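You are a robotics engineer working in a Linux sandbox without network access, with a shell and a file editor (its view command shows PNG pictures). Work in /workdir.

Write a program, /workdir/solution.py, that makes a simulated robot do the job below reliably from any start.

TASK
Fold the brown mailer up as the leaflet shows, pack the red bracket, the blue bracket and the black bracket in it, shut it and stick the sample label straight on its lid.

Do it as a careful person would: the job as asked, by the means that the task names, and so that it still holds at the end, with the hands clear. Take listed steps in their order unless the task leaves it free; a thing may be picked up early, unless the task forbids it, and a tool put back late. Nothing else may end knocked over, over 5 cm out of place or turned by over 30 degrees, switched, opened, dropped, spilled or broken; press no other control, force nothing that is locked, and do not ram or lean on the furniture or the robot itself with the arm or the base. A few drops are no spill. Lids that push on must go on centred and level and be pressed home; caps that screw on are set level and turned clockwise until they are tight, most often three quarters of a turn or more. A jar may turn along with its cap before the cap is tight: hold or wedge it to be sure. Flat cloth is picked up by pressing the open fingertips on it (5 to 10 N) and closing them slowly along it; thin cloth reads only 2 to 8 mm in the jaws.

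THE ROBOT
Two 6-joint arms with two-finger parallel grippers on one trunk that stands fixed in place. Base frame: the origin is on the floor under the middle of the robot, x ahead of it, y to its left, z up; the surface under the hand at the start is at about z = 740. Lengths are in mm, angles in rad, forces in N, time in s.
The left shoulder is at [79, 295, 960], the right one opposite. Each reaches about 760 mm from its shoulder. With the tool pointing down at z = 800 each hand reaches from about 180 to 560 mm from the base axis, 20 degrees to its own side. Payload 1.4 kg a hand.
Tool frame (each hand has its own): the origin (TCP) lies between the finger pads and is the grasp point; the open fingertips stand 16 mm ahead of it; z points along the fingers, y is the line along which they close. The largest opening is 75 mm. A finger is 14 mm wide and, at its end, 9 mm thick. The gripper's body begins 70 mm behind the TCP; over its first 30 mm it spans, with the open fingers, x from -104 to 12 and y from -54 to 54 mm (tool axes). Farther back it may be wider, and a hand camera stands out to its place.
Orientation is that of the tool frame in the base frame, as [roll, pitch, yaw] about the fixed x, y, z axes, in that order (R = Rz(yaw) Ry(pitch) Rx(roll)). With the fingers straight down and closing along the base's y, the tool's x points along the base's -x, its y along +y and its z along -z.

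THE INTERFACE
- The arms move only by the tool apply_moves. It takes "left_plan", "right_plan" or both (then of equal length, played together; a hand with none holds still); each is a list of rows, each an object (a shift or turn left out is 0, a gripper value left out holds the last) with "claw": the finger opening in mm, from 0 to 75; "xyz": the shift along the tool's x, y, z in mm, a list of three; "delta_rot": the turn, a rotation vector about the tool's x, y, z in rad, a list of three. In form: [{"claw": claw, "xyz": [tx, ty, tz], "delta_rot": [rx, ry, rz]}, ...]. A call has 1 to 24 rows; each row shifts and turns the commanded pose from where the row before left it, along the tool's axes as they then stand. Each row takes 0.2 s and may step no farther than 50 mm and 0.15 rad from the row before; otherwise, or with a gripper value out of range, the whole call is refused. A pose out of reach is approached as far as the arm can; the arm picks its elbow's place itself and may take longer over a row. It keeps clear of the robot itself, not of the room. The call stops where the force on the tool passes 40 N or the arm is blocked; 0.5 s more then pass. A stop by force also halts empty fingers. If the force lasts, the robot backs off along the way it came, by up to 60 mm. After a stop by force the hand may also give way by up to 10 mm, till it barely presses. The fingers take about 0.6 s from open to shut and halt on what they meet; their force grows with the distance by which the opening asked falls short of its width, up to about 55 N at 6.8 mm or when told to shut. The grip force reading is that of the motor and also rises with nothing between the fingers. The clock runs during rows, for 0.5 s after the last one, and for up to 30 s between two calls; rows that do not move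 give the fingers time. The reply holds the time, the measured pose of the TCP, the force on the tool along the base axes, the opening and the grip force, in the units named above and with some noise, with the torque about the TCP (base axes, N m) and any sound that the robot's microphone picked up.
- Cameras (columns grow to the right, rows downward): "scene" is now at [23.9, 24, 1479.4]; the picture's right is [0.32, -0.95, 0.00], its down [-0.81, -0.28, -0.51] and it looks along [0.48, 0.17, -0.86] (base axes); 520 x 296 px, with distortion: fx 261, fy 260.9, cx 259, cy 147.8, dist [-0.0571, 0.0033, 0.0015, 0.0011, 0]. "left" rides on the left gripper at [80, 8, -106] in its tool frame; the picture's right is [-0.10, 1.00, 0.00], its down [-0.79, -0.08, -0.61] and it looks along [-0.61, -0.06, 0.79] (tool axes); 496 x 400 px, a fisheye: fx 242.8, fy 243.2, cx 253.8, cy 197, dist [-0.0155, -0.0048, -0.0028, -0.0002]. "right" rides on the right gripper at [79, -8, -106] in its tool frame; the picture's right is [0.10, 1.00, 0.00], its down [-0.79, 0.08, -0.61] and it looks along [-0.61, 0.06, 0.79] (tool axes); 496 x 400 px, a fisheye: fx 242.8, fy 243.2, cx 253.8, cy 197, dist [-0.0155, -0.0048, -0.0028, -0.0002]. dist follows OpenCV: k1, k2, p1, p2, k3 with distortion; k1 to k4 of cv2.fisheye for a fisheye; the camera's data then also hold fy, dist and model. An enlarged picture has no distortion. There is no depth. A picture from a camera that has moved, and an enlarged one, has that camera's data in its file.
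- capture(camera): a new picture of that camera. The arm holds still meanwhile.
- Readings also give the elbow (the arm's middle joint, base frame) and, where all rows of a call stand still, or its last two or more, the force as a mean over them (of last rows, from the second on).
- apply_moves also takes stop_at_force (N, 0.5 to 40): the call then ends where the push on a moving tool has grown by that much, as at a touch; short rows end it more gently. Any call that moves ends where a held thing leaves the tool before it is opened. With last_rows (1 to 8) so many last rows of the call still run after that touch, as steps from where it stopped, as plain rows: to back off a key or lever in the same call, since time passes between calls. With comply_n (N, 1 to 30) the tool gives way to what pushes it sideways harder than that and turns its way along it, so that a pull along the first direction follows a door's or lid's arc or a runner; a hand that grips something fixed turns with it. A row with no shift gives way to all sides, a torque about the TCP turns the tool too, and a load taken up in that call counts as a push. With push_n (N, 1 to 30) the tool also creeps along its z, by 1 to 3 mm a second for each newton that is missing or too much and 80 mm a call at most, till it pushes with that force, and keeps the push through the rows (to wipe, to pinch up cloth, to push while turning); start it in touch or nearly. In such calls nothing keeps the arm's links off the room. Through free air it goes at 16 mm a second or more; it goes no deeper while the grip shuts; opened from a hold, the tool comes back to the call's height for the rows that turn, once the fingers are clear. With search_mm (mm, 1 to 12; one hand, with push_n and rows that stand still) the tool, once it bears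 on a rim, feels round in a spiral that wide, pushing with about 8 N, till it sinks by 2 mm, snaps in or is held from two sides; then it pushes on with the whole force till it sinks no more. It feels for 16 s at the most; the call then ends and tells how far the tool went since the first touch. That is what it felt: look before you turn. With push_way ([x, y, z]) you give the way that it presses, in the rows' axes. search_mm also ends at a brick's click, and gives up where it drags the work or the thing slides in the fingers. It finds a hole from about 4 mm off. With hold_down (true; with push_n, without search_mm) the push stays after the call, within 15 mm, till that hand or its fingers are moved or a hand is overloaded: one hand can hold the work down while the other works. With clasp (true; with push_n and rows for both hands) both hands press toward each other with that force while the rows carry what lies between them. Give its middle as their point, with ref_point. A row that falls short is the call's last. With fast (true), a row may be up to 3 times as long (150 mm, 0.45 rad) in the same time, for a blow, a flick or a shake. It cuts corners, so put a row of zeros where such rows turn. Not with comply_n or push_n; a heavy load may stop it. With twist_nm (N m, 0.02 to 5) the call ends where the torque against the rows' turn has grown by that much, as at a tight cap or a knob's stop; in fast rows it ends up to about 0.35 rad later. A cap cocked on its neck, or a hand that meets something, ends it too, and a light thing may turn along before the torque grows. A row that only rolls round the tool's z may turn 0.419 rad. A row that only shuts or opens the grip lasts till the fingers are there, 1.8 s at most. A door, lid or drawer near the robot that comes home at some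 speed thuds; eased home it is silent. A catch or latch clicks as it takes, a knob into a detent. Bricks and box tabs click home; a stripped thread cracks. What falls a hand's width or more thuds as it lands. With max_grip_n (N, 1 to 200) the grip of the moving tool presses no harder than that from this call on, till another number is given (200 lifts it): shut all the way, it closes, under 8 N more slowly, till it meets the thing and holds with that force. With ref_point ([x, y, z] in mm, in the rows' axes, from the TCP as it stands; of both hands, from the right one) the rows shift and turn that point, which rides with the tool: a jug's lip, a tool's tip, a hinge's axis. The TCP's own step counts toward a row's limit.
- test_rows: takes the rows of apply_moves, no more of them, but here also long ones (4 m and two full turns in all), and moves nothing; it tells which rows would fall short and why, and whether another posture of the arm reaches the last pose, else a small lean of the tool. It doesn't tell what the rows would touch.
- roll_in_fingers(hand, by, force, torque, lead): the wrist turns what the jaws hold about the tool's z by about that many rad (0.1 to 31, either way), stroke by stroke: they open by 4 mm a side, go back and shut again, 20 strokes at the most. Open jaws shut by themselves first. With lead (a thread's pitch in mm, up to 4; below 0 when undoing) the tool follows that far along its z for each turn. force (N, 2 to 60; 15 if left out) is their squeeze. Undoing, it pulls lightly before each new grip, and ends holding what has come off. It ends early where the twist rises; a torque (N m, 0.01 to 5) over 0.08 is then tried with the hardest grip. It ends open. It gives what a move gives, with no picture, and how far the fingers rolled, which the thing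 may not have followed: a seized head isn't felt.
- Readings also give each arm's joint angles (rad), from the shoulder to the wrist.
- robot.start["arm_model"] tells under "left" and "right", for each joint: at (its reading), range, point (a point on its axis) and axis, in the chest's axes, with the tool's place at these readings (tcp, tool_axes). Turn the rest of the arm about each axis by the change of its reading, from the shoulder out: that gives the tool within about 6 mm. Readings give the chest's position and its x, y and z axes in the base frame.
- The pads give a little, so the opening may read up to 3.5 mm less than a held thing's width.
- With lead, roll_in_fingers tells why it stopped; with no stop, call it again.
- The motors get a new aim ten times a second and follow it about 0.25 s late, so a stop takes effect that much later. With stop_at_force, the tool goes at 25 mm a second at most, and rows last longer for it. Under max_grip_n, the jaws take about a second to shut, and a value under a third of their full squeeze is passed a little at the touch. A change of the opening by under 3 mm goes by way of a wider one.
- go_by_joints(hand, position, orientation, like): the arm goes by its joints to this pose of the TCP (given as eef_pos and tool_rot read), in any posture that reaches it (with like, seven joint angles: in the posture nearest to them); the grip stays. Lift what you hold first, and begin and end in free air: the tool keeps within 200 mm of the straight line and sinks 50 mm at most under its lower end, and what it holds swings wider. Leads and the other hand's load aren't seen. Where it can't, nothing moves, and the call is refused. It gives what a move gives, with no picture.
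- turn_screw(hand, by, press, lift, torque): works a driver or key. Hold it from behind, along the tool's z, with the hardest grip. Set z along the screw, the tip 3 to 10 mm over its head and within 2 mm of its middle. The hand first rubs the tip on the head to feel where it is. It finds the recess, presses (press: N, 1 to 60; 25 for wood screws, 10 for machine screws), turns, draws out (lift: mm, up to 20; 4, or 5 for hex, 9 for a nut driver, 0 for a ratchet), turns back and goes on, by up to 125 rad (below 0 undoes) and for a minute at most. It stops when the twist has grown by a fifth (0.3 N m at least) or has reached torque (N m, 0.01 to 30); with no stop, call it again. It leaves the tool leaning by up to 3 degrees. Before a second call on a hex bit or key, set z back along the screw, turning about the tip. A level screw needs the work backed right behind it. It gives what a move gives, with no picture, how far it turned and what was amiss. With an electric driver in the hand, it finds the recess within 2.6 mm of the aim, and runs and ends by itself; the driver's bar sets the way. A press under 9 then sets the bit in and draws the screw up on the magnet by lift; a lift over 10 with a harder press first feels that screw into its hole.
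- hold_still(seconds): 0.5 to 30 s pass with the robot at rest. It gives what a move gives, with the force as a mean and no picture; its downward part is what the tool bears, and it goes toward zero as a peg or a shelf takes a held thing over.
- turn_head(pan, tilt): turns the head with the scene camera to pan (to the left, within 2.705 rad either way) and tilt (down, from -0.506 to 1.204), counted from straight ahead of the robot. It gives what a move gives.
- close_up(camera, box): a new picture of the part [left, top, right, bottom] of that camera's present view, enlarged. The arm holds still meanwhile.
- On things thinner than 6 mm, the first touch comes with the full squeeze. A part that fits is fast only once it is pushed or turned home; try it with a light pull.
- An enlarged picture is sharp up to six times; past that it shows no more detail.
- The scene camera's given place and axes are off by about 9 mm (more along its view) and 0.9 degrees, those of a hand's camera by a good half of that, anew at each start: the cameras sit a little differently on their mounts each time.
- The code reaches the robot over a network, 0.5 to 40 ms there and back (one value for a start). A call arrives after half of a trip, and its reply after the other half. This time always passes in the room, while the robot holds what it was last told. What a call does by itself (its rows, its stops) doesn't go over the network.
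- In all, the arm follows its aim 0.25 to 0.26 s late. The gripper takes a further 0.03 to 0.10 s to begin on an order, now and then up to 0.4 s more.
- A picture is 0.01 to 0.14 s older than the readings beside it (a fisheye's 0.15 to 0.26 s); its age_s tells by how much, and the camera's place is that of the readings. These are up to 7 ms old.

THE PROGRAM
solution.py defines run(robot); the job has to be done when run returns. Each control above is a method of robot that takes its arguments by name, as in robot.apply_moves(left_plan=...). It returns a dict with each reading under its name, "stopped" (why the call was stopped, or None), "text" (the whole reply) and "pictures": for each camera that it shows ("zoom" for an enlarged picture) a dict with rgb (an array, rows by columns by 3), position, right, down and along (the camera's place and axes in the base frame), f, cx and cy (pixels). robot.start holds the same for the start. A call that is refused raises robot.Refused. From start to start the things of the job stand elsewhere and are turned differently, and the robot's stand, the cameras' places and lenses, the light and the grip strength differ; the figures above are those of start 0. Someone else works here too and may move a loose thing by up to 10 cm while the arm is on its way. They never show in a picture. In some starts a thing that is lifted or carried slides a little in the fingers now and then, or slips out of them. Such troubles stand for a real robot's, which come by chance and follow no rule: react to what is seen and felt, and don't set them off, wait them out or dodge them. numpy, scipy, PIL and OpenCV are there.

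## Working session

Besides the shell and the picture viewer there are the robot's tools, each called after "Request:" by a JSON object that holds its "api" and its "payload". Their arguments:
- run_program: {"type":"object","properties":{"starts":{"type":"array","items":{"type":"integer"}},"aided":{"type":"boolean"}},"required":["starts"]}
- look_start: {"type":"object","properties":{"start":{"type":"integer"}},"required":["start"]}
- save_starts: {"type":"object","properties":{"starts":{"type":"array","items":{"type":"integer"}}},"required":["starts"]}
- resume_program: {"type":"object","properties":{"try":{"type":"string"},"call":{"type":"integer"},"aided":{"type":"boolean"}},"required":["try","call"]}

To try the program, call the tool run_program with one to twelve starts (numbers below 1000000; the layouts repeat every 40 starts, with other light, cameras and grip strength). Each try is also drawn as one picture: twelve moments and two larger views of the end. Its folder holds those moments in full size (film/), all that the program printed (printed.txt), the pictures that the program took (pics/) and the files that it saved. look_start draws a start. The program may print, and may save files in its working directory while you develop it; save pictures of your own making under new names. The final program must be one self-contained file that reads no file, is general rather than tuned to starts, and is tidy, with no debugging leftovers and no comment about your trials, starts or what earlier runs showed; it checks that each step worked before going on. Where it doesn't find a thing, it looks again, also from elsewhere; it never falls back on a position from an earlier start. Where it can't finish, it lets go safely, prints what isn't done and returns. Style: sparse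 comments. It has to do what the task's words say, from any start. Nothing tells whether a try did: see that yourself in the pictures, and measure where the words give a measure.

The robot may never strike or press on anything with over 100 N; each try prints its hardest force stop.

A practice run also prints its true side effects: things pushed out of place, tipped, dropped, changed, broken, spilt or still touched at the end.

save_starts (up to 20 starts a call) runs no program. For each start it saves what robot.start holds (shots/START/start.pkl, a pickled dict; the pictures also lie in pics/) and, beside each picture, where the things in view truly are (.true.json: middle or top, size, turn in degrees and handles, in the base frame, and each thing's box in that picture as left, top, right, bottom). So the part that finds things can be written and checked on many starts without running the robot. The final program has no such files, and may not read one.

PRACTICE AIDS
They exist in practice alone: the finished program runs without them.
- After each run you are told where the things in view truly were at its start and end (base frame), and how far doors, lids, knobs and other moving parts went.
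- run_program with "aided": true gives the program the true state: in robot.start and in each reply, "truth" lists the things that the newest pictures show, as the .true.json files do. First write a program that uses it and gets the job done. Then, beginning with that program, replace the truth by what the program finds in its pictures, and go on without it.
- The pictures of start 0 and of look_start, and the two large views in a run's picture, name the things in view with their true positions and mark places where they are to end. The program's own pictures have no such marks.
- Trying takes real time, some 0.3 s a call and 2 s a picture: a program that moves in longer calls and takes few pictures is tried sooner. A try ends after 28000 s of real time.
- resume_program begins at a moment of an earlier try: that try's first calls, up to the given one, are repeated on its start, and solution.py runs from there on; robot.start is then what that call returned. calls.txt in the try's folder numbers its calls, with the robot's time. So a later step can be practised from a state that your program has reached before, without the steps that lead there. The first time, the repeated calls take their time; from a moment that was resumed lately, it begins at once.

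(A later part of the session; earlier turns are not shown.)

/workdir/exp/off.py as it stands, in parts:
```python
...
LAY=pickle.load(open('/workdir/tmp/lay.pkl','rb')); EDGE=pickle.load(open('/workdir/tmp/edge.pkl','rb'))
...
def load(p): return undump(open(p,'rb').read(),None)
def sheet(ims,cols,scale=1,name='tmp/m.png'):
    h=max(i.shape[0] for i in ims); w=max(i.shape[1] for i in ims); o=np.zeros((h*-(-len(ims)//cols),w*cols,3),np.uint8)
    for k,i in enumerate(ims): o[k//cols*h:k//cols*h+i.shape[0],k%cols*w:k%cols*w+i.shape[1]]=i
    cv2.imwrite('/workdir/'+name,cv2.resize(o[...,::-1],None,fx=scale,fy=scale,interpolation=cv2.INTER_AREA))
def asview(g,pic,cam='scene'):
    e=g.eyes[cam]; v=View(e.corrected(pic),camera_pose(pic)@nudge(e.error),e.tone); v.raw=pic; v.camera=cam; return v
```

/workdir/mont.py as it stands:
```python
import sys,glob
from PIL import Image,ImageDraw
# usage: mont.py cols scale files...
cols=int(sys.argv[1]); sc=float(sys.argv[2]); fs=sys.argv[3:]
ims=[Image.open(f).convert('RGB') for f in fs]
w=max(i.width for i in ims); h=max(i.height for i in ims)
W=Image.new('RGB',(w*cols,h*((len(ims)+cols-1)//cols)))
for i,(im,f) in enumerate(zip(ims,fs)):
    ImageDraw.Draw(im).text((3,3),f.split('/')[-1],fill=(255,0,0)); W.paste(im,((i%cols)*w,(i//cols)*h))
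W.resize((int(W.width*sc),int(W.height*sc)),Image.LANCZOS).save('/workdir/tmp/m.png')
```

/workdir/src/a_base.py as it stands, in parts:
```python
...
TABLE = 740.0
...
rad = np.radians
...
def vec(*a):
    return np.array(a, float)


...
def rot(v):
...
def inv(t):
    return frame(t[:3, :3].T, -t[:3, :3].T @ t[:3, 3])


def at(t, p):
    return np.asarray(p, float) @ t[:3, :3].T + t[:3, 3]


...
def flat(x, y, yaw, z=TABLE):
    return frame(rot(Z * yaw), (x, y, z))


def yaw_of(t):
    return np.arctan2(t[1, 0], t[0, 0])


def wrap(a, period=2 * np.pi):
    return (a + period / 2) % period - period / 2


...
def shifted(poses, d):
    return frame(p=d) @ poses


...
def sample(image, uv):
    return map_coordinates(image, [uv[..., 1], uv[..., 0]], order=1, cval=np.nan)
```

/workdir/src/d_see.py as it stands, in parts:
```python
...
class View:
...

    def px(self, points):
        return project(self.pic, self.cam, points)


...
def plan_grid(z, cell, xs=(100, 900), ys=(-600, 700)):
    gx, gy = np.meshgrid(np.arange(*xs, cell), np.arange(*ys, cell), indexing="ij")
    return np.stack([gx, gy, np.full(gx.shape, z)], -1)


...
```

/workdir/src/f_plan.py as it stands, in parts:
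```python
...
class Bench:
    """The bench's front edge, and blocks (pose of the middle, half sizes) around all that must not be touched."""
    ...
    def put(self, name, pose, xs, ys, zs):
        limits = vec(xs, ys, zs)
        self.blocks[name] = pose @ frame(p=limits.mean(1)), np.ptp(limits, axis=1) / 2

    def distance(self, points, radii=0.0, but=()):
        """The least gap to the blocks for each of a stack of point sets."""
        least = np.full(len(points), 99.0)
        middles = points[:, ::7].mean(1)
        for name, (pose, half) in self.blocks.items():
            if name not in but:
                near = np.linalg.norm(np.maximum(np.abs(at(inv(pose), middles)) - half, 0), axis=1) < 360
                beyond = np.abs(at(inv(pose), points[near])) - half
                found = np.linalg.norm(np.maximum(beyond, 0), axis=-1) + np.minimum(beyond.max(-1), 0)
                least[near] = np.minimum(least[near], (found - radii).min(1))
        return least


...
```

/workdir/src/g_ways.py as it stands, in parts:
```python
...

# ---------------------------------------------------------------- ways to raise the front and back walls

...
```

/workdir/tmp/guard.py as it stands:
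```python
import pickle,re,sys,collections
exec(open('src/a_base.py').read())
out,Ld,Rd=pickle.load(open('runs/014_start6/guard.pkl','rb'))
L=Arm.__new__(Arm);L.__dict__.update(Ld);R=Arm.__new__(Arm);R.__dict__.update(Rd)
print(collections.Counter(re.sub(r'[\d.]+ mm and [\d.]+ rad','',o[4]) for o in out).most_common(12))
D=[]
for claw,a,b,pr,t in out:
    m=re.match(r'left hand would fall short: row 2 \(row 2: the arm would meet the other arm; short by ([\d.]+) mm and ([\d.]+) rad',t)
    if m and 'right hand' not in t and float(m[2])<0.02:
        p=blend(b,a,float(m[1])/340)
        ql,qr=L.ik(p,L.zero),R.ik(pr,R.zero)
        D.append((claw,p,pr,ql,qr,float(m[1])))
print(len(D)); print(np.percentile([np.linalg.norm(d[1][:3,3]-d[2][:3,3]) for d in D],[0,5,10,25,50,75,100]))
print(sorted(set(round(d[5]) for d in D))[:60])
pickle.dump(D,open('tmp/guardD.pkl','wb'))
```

View /workdir/tmp/m.png

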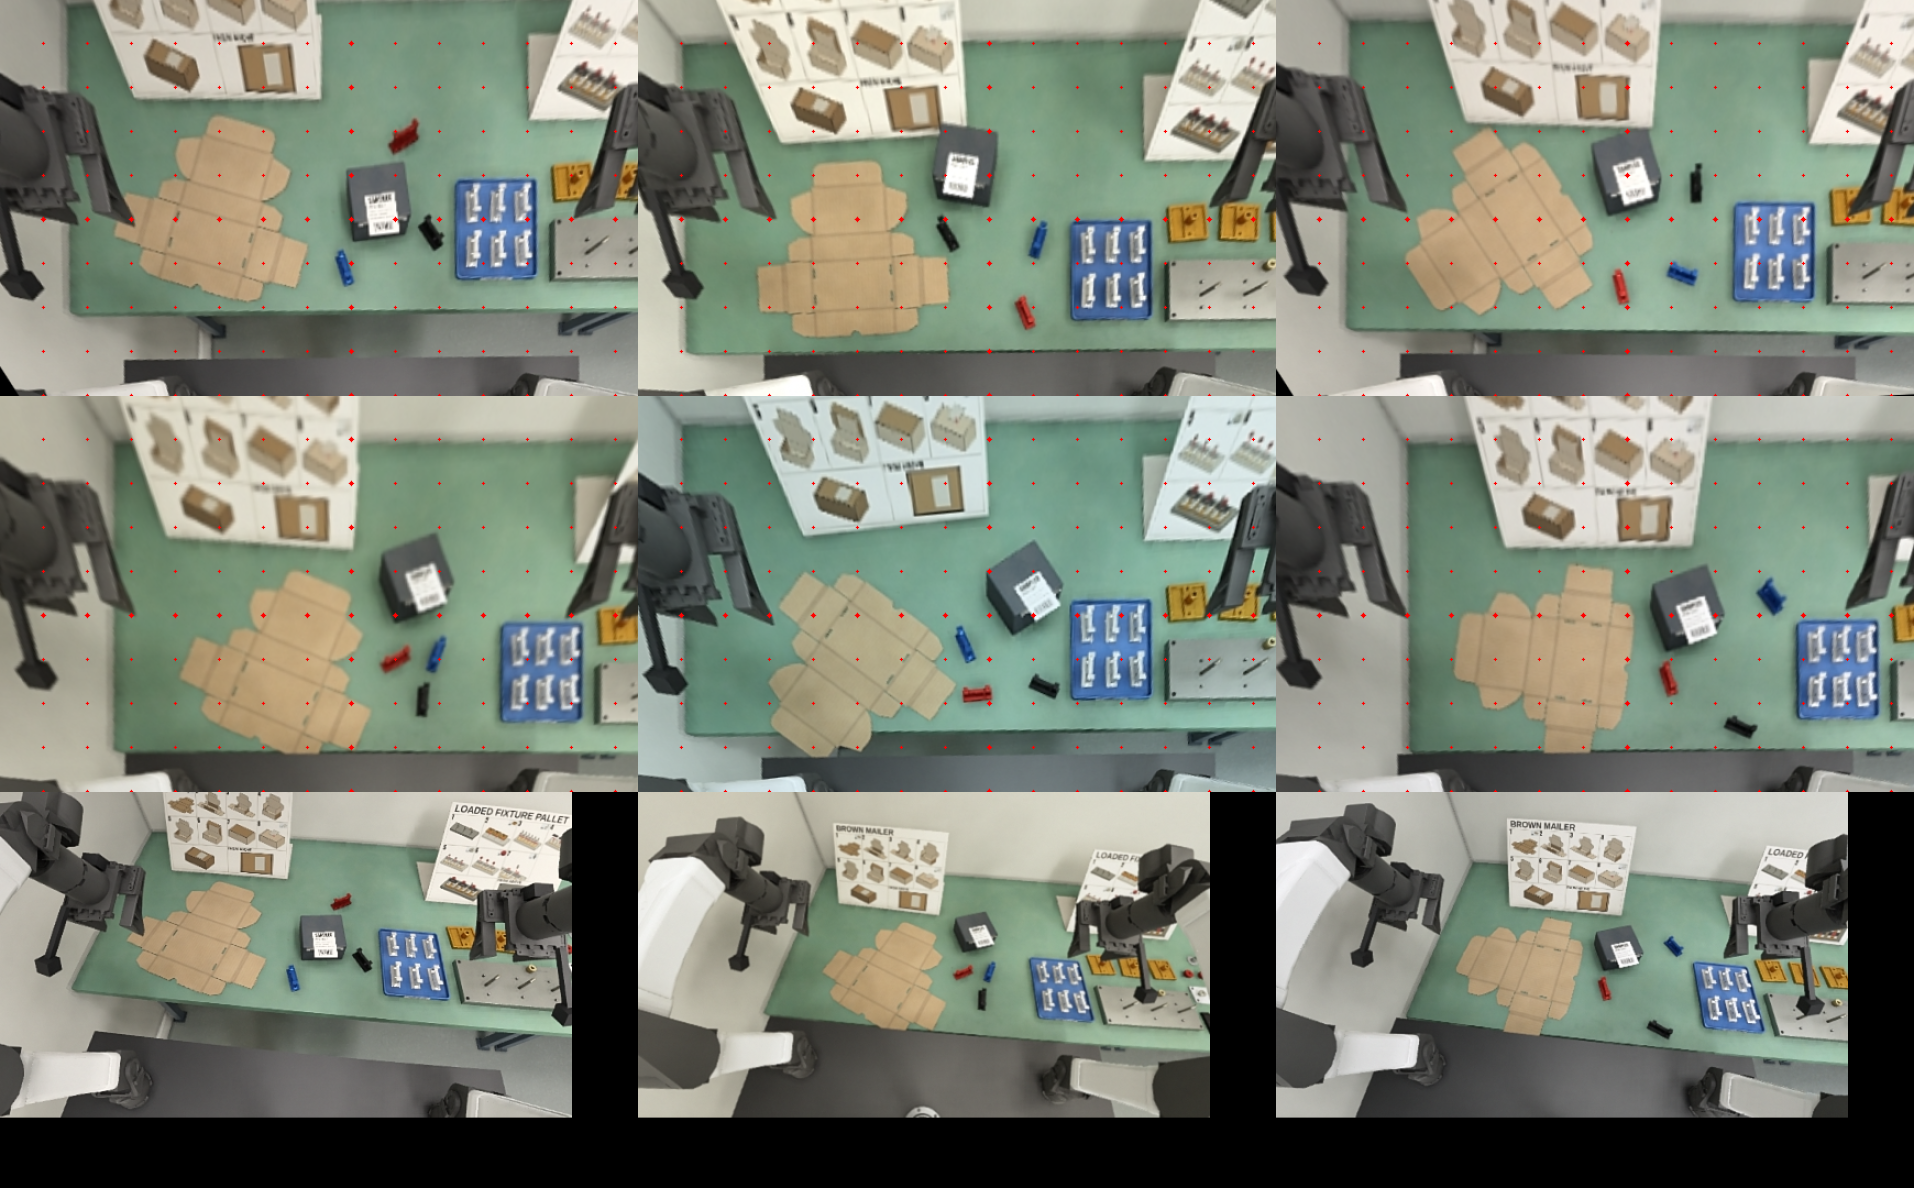

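```bash
cd /workdir && cat > tmp/v2.py <<'E'
exec(open('/workdir/exp/off.py').read())
ims=[]
for n in (0,1,3,11,19,39):
    g,blank,sights,pics=load('keep/cal%d.state'%n); v=asview(g,pics[0][0]); L=LAY[n]; G=blank@inv(flat(*L['brown mailer']['centre'][:2],rad(L['brown mailer']['yaw'])))
    line=str(n)
    for name,p in (('red bracket',0),('blue bracket',0),('black bracket',0),('sample label',0),('label feeder',38)):
        t=L[name]; c=at(G,t['centre'])+Z*p+(rot(Z*rad(t['yaw']))@vec(0,35,0) if p else 0); uv=v.px(c+np.random.randn(30,3)*2)
        line+=' %s %.2f %.2f %.2f'%(name[:5],*[np.median(sample(i,uv)) for i in (v.red,v.blue,v.light)])
    print(line)
    if n in (1,19,39): ims+=[pics[2][0]['rgb'],pics[4][0]['rgb']]
sheet(ims,3,1.2)
E
python3 tmp/v2.py; ls runs/098_start6/pics | tr '\n' ' '; cp tmp/m.png tmp/m2.png; python3 mont.py 3 1.2 $(ls runs/098_start6/pics/*right.png | head -3) $(ls runs/113_start6/pics/*.png | head -3)
```

```text
542_scene.json 542_scene.png 546_scene.json 546_scene.png 555_right.json 555_right.png 566_right.json 566_right.png 577_right.json 577_right.png 579_scene.json 579_scene.png 580_zoom.json 580_zoom.png 585_right.json 585_right.png 586_scene.json 586_scene.png 592_left.json 592_left.png 593_scene.json 593_scene.png 597_left.json 597_left.png 598_scene.json 598_scene.png 605_left.json 605_left.png 606_scene.json 606_scene.png 610_left.json 610_left.png 611_scene.json 611_scene.png 617_left.json 617_left.png 619_left.json 619_left.png 621_left.json 621_left.png 624_left.json 624_left.png 625_scene.json 625_scene.png 626_zoom.json 626_zoom.png Traceback (most recent call last):
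  File "/workdir/tmp/v2.py", line 7, in <module>
    t=L[name]; c=at(G,t['centre'])+Z*p+(rot(Z*rad(t['yaw']))@vec(0,35,0) if p else 0); uv=v.px(c+np.random.randn(30,3)*2)
      ~^^^^^^
KeyError: 'label feeder'
```

View /workdir/tmp/m2.png

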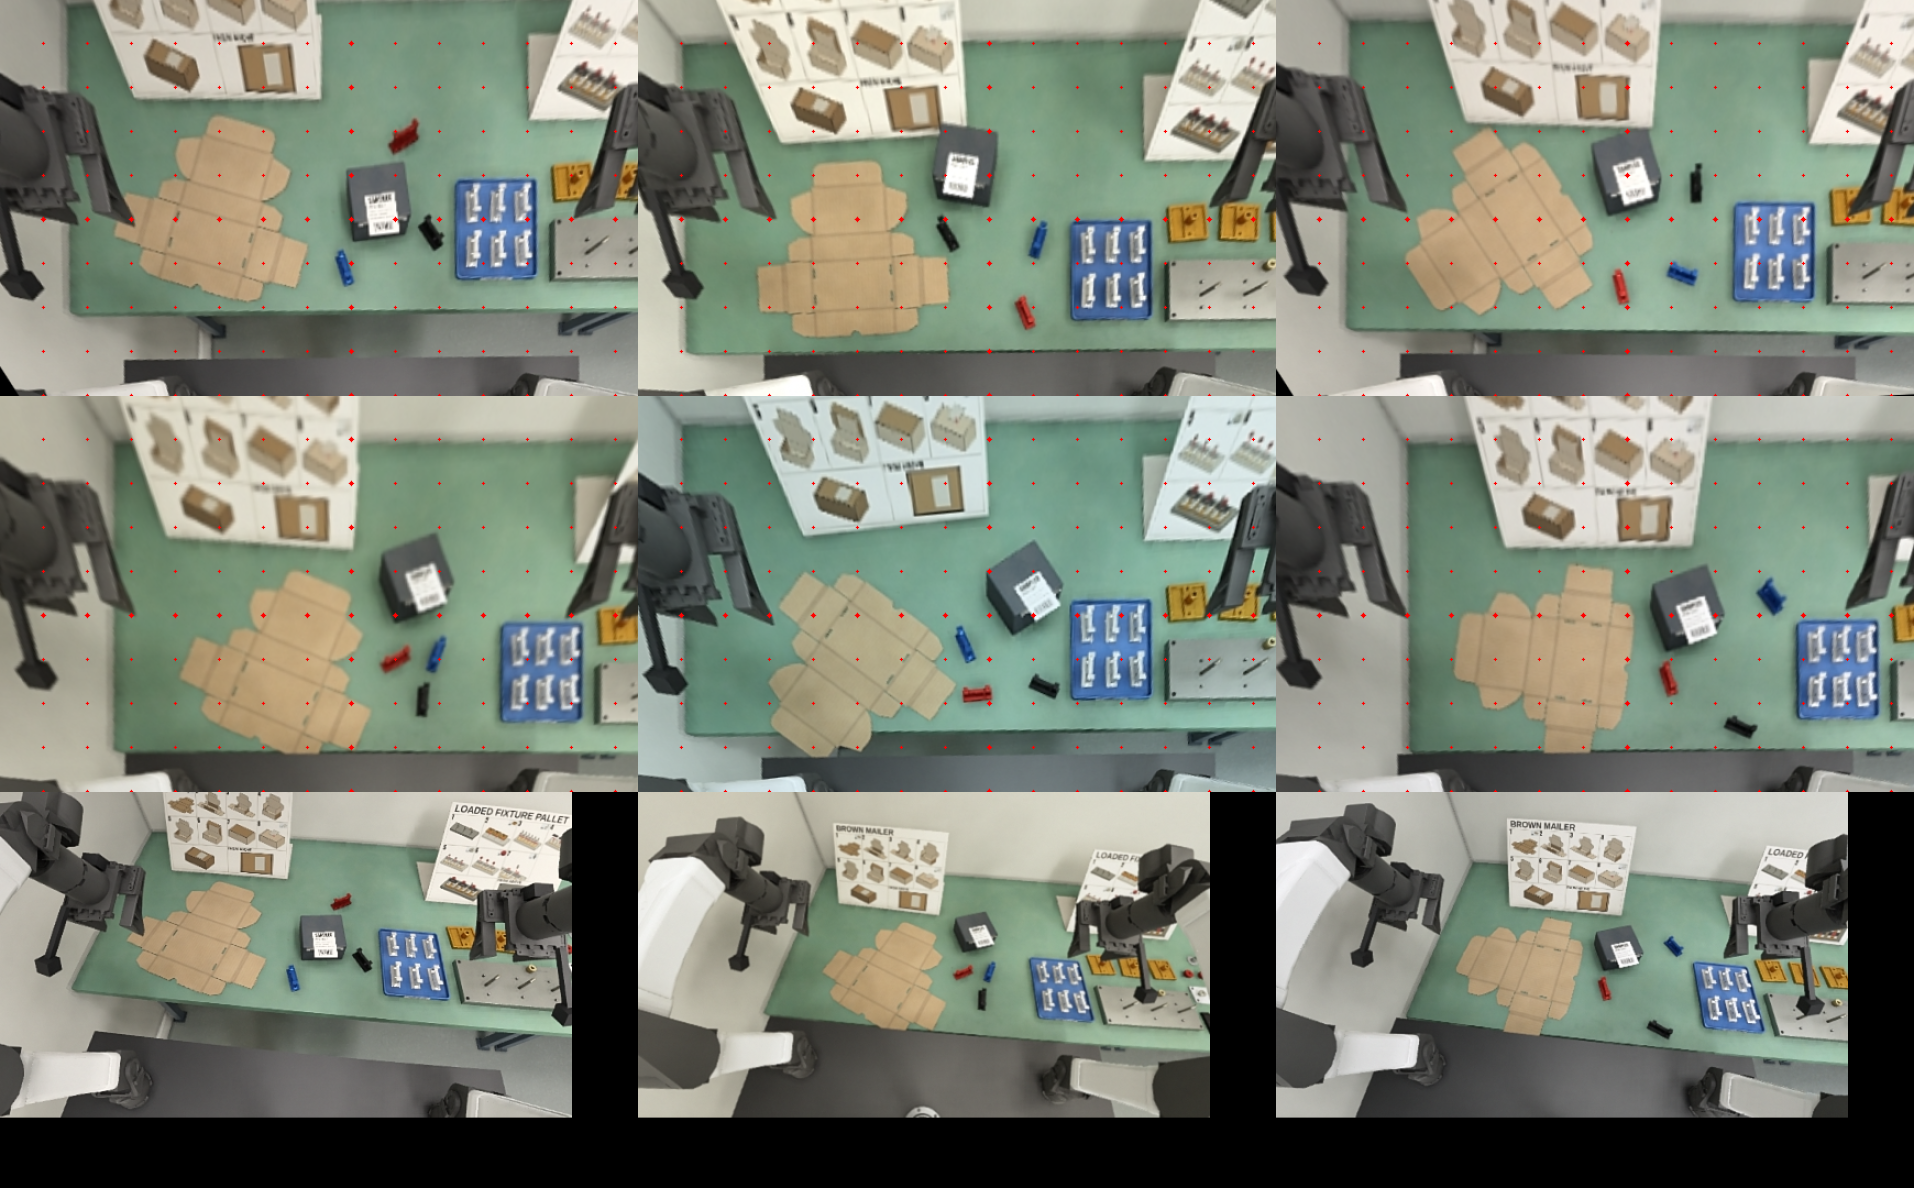

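View /workdir/tmp/m.png

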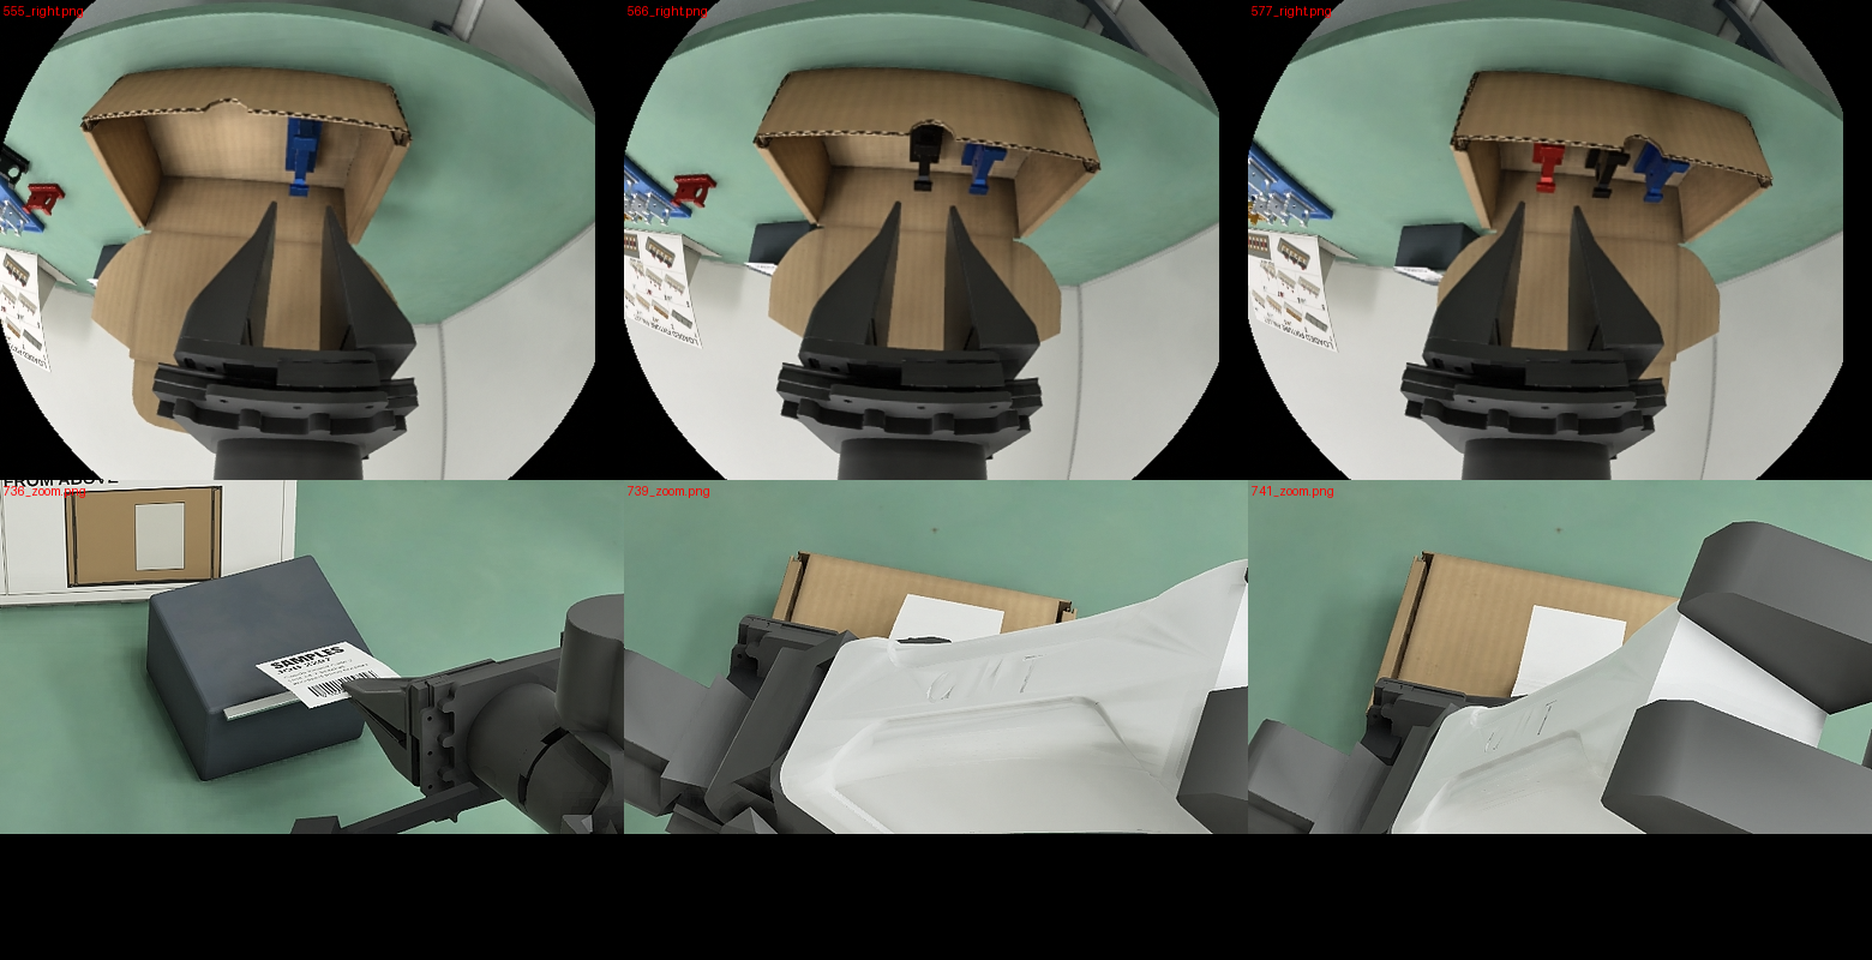

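```bash
cd /workdir && cat > src/h_find.py <<'E'


# ---------------------------------------------------------------- finding the loose things and the clutter

FEEDER_TOP = TABLE + 75
BRACKETS = ("red", "blue", "black")


def cuboid(xs, ys, zs):
    return vec(*product(xs, ys, zs))


BRACKET = [cuboid((-12, 12), (-22, 22), (0, 6)), cuboid((-4, 4), (-30, 30), (0, 30)),
           cuboid((-7, 7), (-33, -20), (28, 36)), cuboid((-7, 7), (20, 33), (28, 36))]
FEEDER = (-60, 60), (-18, 102), (-75, 2)


class Plan:
    """A view as it falls on a level plane."""

    def __init__(self, view, z, cell, xs=(150, 900), ys=(-600, 750)):
        self.view, self.z, self.cell = view, z, cell
        self.grid = plan_grid(z, cell, xs, ys)
        self.uv = view.px(self.grid)

    def of(self, mask):
        return np.nan_to_num(sample(mask.astype(np.float32), self.uv)) > 0.5

    def disc(self, size):
        return cv2.getStructuringElement(cv2.MORPH_ELLIPSE, (int(size / self.cell) | 1,) * 2)

    def blobs(self, mask, close=0, trim=0):
        """The points of each patch of a mask, with gaps closed and thin parts trimmed."""
        mask = cv2.morphologyEx(mask.astype(np.uint8), cv2.MORPH_CLOSE, self.disc(close))
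        count, parts = cv2.connectedComponents(cv2.morphologyEx(mask, cv2.MORPH_OPEN, self.disc(trim)))
        return [self.grid[parts == k] for k in range(1, count)]

    def area(self, points):
        return len(points) * self.cell ** 2

    def shadow(self, solids):
        """The cells that convex solids hide from the camera."""
        eye, mask = self.view.cam[:3, 3], np.zeros(self.grid.shape[:2], np.uint8)
        for corners in solids:
            cast = eye + (corners - eye) * ((eye[2] - self.z) / np.maximum(eye[2] - corners[:, 2:], 20))
            cells = (cast - self.grid[0, 0])[:, 1::-1] / self.cell
            cv2.fillConvexPoly(mask, cv2.convexHull(np.rint(cells * 8).astype(np.int32)), 1, shift=3)
        return mask > 0


def around(point, half):
    return [(p - half, p + half) for p in point[:2]]


def find_bench(view):
    """The bench's edges, and what stands along its back and to the right."""
    bench, plan = Bench(), Plan(view, TABLE, 4)
    green = plan.of((view.green > 0.55) & (view.green < 1.6) & (view.light > 0.55))
    xs, ys = plan.grid[:, 0, 0], plan.grid[0, :, 1]
    bench.front = xs[np.argmax(green[:, np.abs(ys - 150) < 300].mean(1) > 0.3)] + 4
    left = ys[np.flatnonzero(green[(xs > bench.front) & (xs < bench.front + 450)].mean(0) > 0.25)[-1]]
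    here, tall = np.eye(4), (600, 1600)
    bench.put("left wall", here, (-500, 1500), (left, 1500), tall)
    bench.put("back wall", here, (bench.front + 640, 1500), (-1500, 1500), tall)
    band = (plan.grid[..., 0] > bench.front + 420) & (plan.grid[..., 0] < bench.front + 620) & (plan.grid[..., 1] < left)
    for k, foot in enumerate(plan.blobs(plan.of(view.white) & band, 30, 30)):
        if plan.area(foot) > 9000:
            x = foot[:, 0].min()
            y = foot[foot[:, 0] < x + 60, 1]
            bench.put("leaflet %d" % k, here, (x - 2, 1500), (y.min() - 10, y.max() + 5), (600, TABLE + 310))
    trays = [b for b in plan.blobs(plan.of(view.bluish), 30, 60) if plan.area(b) > 15000]
    if trays:
        (x0, y0, _), (x1, y1, _) = trays[0].min(0), trays[0].max(0)
        bench.put("tray", here, (x0 - 5, x1), (y0, y1 + 6), (600, TABLE + 42))
        bench.put("fixtures", here, (bench.front, x1 + 60), (-1500, y0 - 15), (600, TABLE + 70))
    return bench


def find_label(view, z=FEEDER_TOP, near=None):
    """Poses of the label-sized white patches at that height, their y along their length and away from the robot."""
    plan = Plan(view, z, 2.5) if near is None else Plan(view, z, 0.7, *around(near, 130))
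    found = []
    for blob in plan.blobs(plan.of(view.white), 14, 22):
        (x, y), sides, angle = cv2.minAreaRect(blob[:, :2].astype(np.float32))
        misfit = np.abs(np.sort(sides) - (60, 80)).max()
        if misfit < 12 and plan.area(blob) > 0.75 * np.prod(sides):
            yaw = wrap(rad(angle + 90 * (sides[0] > sides[1])) + np.pi / 2, np.pi) - np.pi / 2
            found.append((misfit, flat(x, y, yaw, z)))
    return [pose for _, pose in sorted(found, key=lambda f: f[0])]


def on_feeder(view, label):
    """The label's pose with its y toward the feeder, or None if it lies on none."""
    for pose in (label, label @ flat(0, 0, np.pi, 0)):
        top = sample(view.green, view.px(at(pose, cuboid((-42, -21, 0, 21, 42), (56, 70, 84), [0]))))
        light = sample(view.light, view.px(at(pose, cuboid((-42, 0, 42), (56, 84), [0]))))
        if np.nanmedian(top) < 0.5 and np.nanmedian(light) < 0.85:
            return pose
    return None


def axis_pose(points):
    middle = points.mean(0)
    along = np.linalg.eigh(np.cov(points[:, :2].T))[1][:, 1]
    return flat(*middle[:2], np.arctan2(along[1], along[0]) - np.pi / 2)


def find_bracket(view, colour, hidden, near=None, floor=TABLE):
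    """A bracket's pose, or None. What is seen against the hidden solids doesn't count."""
    z = floor + 18
    plan = Plan(view, z, 2) if near is None else Plan(view, z, 1, *around(near, 170))
    mask = {"red": (view.red > 0.9) & (view.blue > -0.25), "blue": view.bluish, "black": view.black}[colour]
    free = ~plan.shadow(hidden)
    blobs = [b for b in plan.blobs(plan.of(mask) & free, 9, 5)
             if 600 < plan.area(b) < 4200 and np.ptp(b, axis=0).max() < 100]
    if not blobs:
        return None
    blob = max(blobs, key=len) if near is None else min(blobs, key=lambda b: np.linalg.norm(b.mean(0) - near) / len(b))
    seen = pose = axis_pose(blob)
    pose = shifted(pose, Z * (floor - TABLE))
    for _ in range(5):
        drawn = plan.grid[plan.shadow([at(pose, solid) for solid in BRACKET]) & free]
        if len(drawn) < 20:
            return None
        drawn = axis_pose(drawn)
        turn = 0.8 * wrap(yaw_of(seen) - yaw_of(drawn), np.pi)
        pose = shifted(pose @ flat(0, 0, turn, 0), seen[:3, 3] - drawn[:3, 3])
    return pose
E
python3 - <<'E'
s=open('/workdir/src/d_see.py').read()
s=s.replace("""
    def px(self""","""        self.white = (self.light > 1.2) & (self.card < 0.6) & (self.green < 0.6)
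        self.bluish = (self.blue > 0.42) & (self.red < 0)
        self.black = (self.light < 0.3) & (self.red < 0.7) & ~self.bluish

    def px(self""")
open('/workdir/src/d_see.py','w').write(s)
s=open('/workdir/src/f_plan.py').read()
s=s.replace("""    def distance(self, points, radii=0.0, but=()):""","""    def solids(self, *names):
        return [at(pose, half * vec(*product((-1, 1), repeat=3))) for name, (pose, half) in self.blocks.items()
                if name in names]

    def distance(self, points, radii=0.0, but=()):""")
open('/workdir/src/f_plan.py','w').write(s)
E
cat > tmp/v2.py <<'E'
exec(open('/workdir/exp/off.py').read())
ims=[]
def err(p,t,G,per=360): 
    if p is None: return '   NONE   '
    d=at(inv(G@flat(*t['centre'][:2],rad(t['yaw']))),p[:3,3]); return '%4.1f %4.1f %4.1f'%(*d[:2],wrap(np.degrees(yaw_of(p)-yaw_of(G))-t['yaw'],per))
for n in (0,1,3,11,19,39):
    g,blank,sights,pics=load('keep/cal%d.state'%n); v=asview(g,pics[0][0]); L=LAY[n]; G=blank@inv(flat(*L['brown mailer']['centre'][:2],rad(L['brown mailer']['yaw'])))
    t=time.time(); b=find_bench(v); print(n,b.front,{k:np.r_[p[:2,3]-h[:2],p[:2,3]+h[:2]].round().astype(int).tolist() for k,(p,h) in b.blocks.items() if k[:2] not in ('ba','fi')})
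    lab=[p for p in [on_feeder(v,l) for l in find_label(v)] if p is not None]; b.put('feeder',lab[0],*FEEDER)
    print('  label',len(lab),err(lab[0],L['sample label'],G),[err(l,L['sample label'],G) for k in (2,4) for l in find_label(asview(g,pics[k][0]),near=lab[0][:3,3])[:1]])
    hid=b.solids('feeder','tray','fixtures')
    for c in BRACKETS:
        p=find_bracket(v,c,hid); t=L[c+' bracket']; uv=v.px(at(G,t['centre'])+np.random.randn(30,3)*3)
        print('  ',c,err(p,t,G,180),[err(find_bracket(asview(g,pics[k][0]),c,hid,at(G,t['centre'])),t,G,180) for k in (2,4)],'%.2f %.2f %.2f'%tuple(np.median(sample(i,uv)) for i in (v.red,v.blue,v.light)))
    im=v.pic['rgb'].copy(); im[v.white]=(255,0,255); im[v.black]=(255,255,0); im[v.bluish]=(0,255,255); ims.append(im)
sheet(ims,3,1.2)
E
python3 tmp/v2.py
```

```text
0 286.0 {'left wall': [-500, 640, 1500, 1500], 'leaflet 0': [724, -578, 1500, -407], 'leaflet 3': [772, 234, 1500, 365], 'leaflet 4': [772, 382, 1500, 517]}
  label 1 -1.1  4.8 -0.8 [' 0.6  3.3 -0.8', ' 1.4  3.5  0.3']
   red -2.7 -1.5 -3.0 ['-2.9 -0.4 -2.3', '   NONE   '] 1.79 -0.19 0.25
   blue  0.3 -1.9  2.7 [' 1.0 18.8 -3.6', ' 0.9 -2.0  2.3'] -0.45 0.71 0.65
   black -0.2 -0.9  3.9 ['-0.9 -1.3  3.3', '-1.0 -0.8  3.4'] 0.14 0.02 0.05
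1 206.0 {'left wall': [-500, 688, 1500, 1500], 'leaflet 0': [632, -586, 1500, -351], 'leaflet 1': [672, 210, 1500, 501], 'leaflet 2': [688, 42, 1500, 181]}
  label 1 -3.3  2.6  2.8 ['-2.1  2.9 -0.7', '-1.7  2.2 -0.3']
   red -0.9 -0.4  2.7 ['   NONE   ', ' 0.1  0.2  2.2'] 1.23 -0.01 0.75
   blue  2.8  0.5 -0.3 [' 2.8 -4.5 -2.2', ' 2.2  0.8 -0.2'] -0.61 0.81 0.58
   black -2.1 -2.2  4.3 ['-1.0 -1.8  3.2', '-1.3 -2.0  3.0'] 0.15 0.08 0.21
3 254.0 {'left wall': [-500, 636, 1500, 1500], 'leaflet 0': [676, -566, 1500, -411], 'leaflet 1': [708, -66, 1500, 381]}
  label 1  0.1  4.4  2.3 [' 0.9  3.6  0.4', ' 0.8  3.2  0.2']
   red  0.7 -2.7  1.9 ['   NONE   ', ' 1.3 -1.9  1.9'] 1.32 -0.01 0.72
   blue  1.4  0.5 -0.2 ['   NONE   ', ' 1.8  0.3  0.4'] -1.39 1.11 0.26
   black  1.8  7.2  4.9 [' 0.5  1.7  3.6', ' 0.6  1.9  3.6'] 0.14 0.07 0.19
11 198.0 {'left wall': [-500, 540, 1500, 1500], 'leaflet 1': [648, -18, 1500, 433]}
  label 1 -1.3  5.5 -1.0 ['-0.7  4.4  0.8', '-1.4  4.3  1.5']
   red -2.1 -2.3 -3.1 ['-2.3 -0.1 -5.3', '-1.4 -1.9 -3.0'] 1.62 -0.12 0.42
   blue  3.0  1.5  1.6 [' 3.0 -6.6 -2.3', ' 2.1  1.5  1.6'] -0.49 0.69 0.63
   black 943.9 -417.3 23.1 ['   NONE   ', ' 1.5  1.3  3.0'] 0.18 0.08 0.30
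19 242.0 {'left wall': [-500, 692, 1500, 1500], 'leaflet 0': [668, -574, 1500, -347], 'leaflet 1': [680, 150, 1500, 453]}
  label 1  0.5  2.9  0.3 [' 1.3  2.2  0.0', ' 0.7  1.6 -0.3']
   red  0.3 -1.1  1.3 ['   NONE   ', ' 0.4 -0.2  1.9'] 1.63 -0.06 0.46
   blue -0.3 -2.7  2.2 [' 0.0 -2.6  1.8', ' 0.3 -3.0  1.6'] -0.56 0.70 0.56
   black  0.3 -1.0 -0.1 ['   NONE   ', '-0.3  0.2  0.6'] -0.06 0.07 0.12
39 198.0 {'left wall': [-500, 496, 1500, 1500], 'leaflet 0': [652, -162, 1500, 297]}
  label 1 -0.2  1.5 -2.1 [' 0.2  1.3  0.6', ' 0.1  0.7 -2.1']
   red -2.3 -3.6  3.1 ['   NONE   ', '-1.7 -3.7  2.0'] 1.29 -0.01 0.61
   blue -3.5 -0.6  0.6 ['-2.2 -1.1  2.7', '-2.6 -1.8  0.8'] -0.96 0.96 0.32
   black 117.1 -1026.2 -16.4 ['   NONE   ', ' 1.9 -1.6 -1.5'] 0.11 0.10 0.16
```

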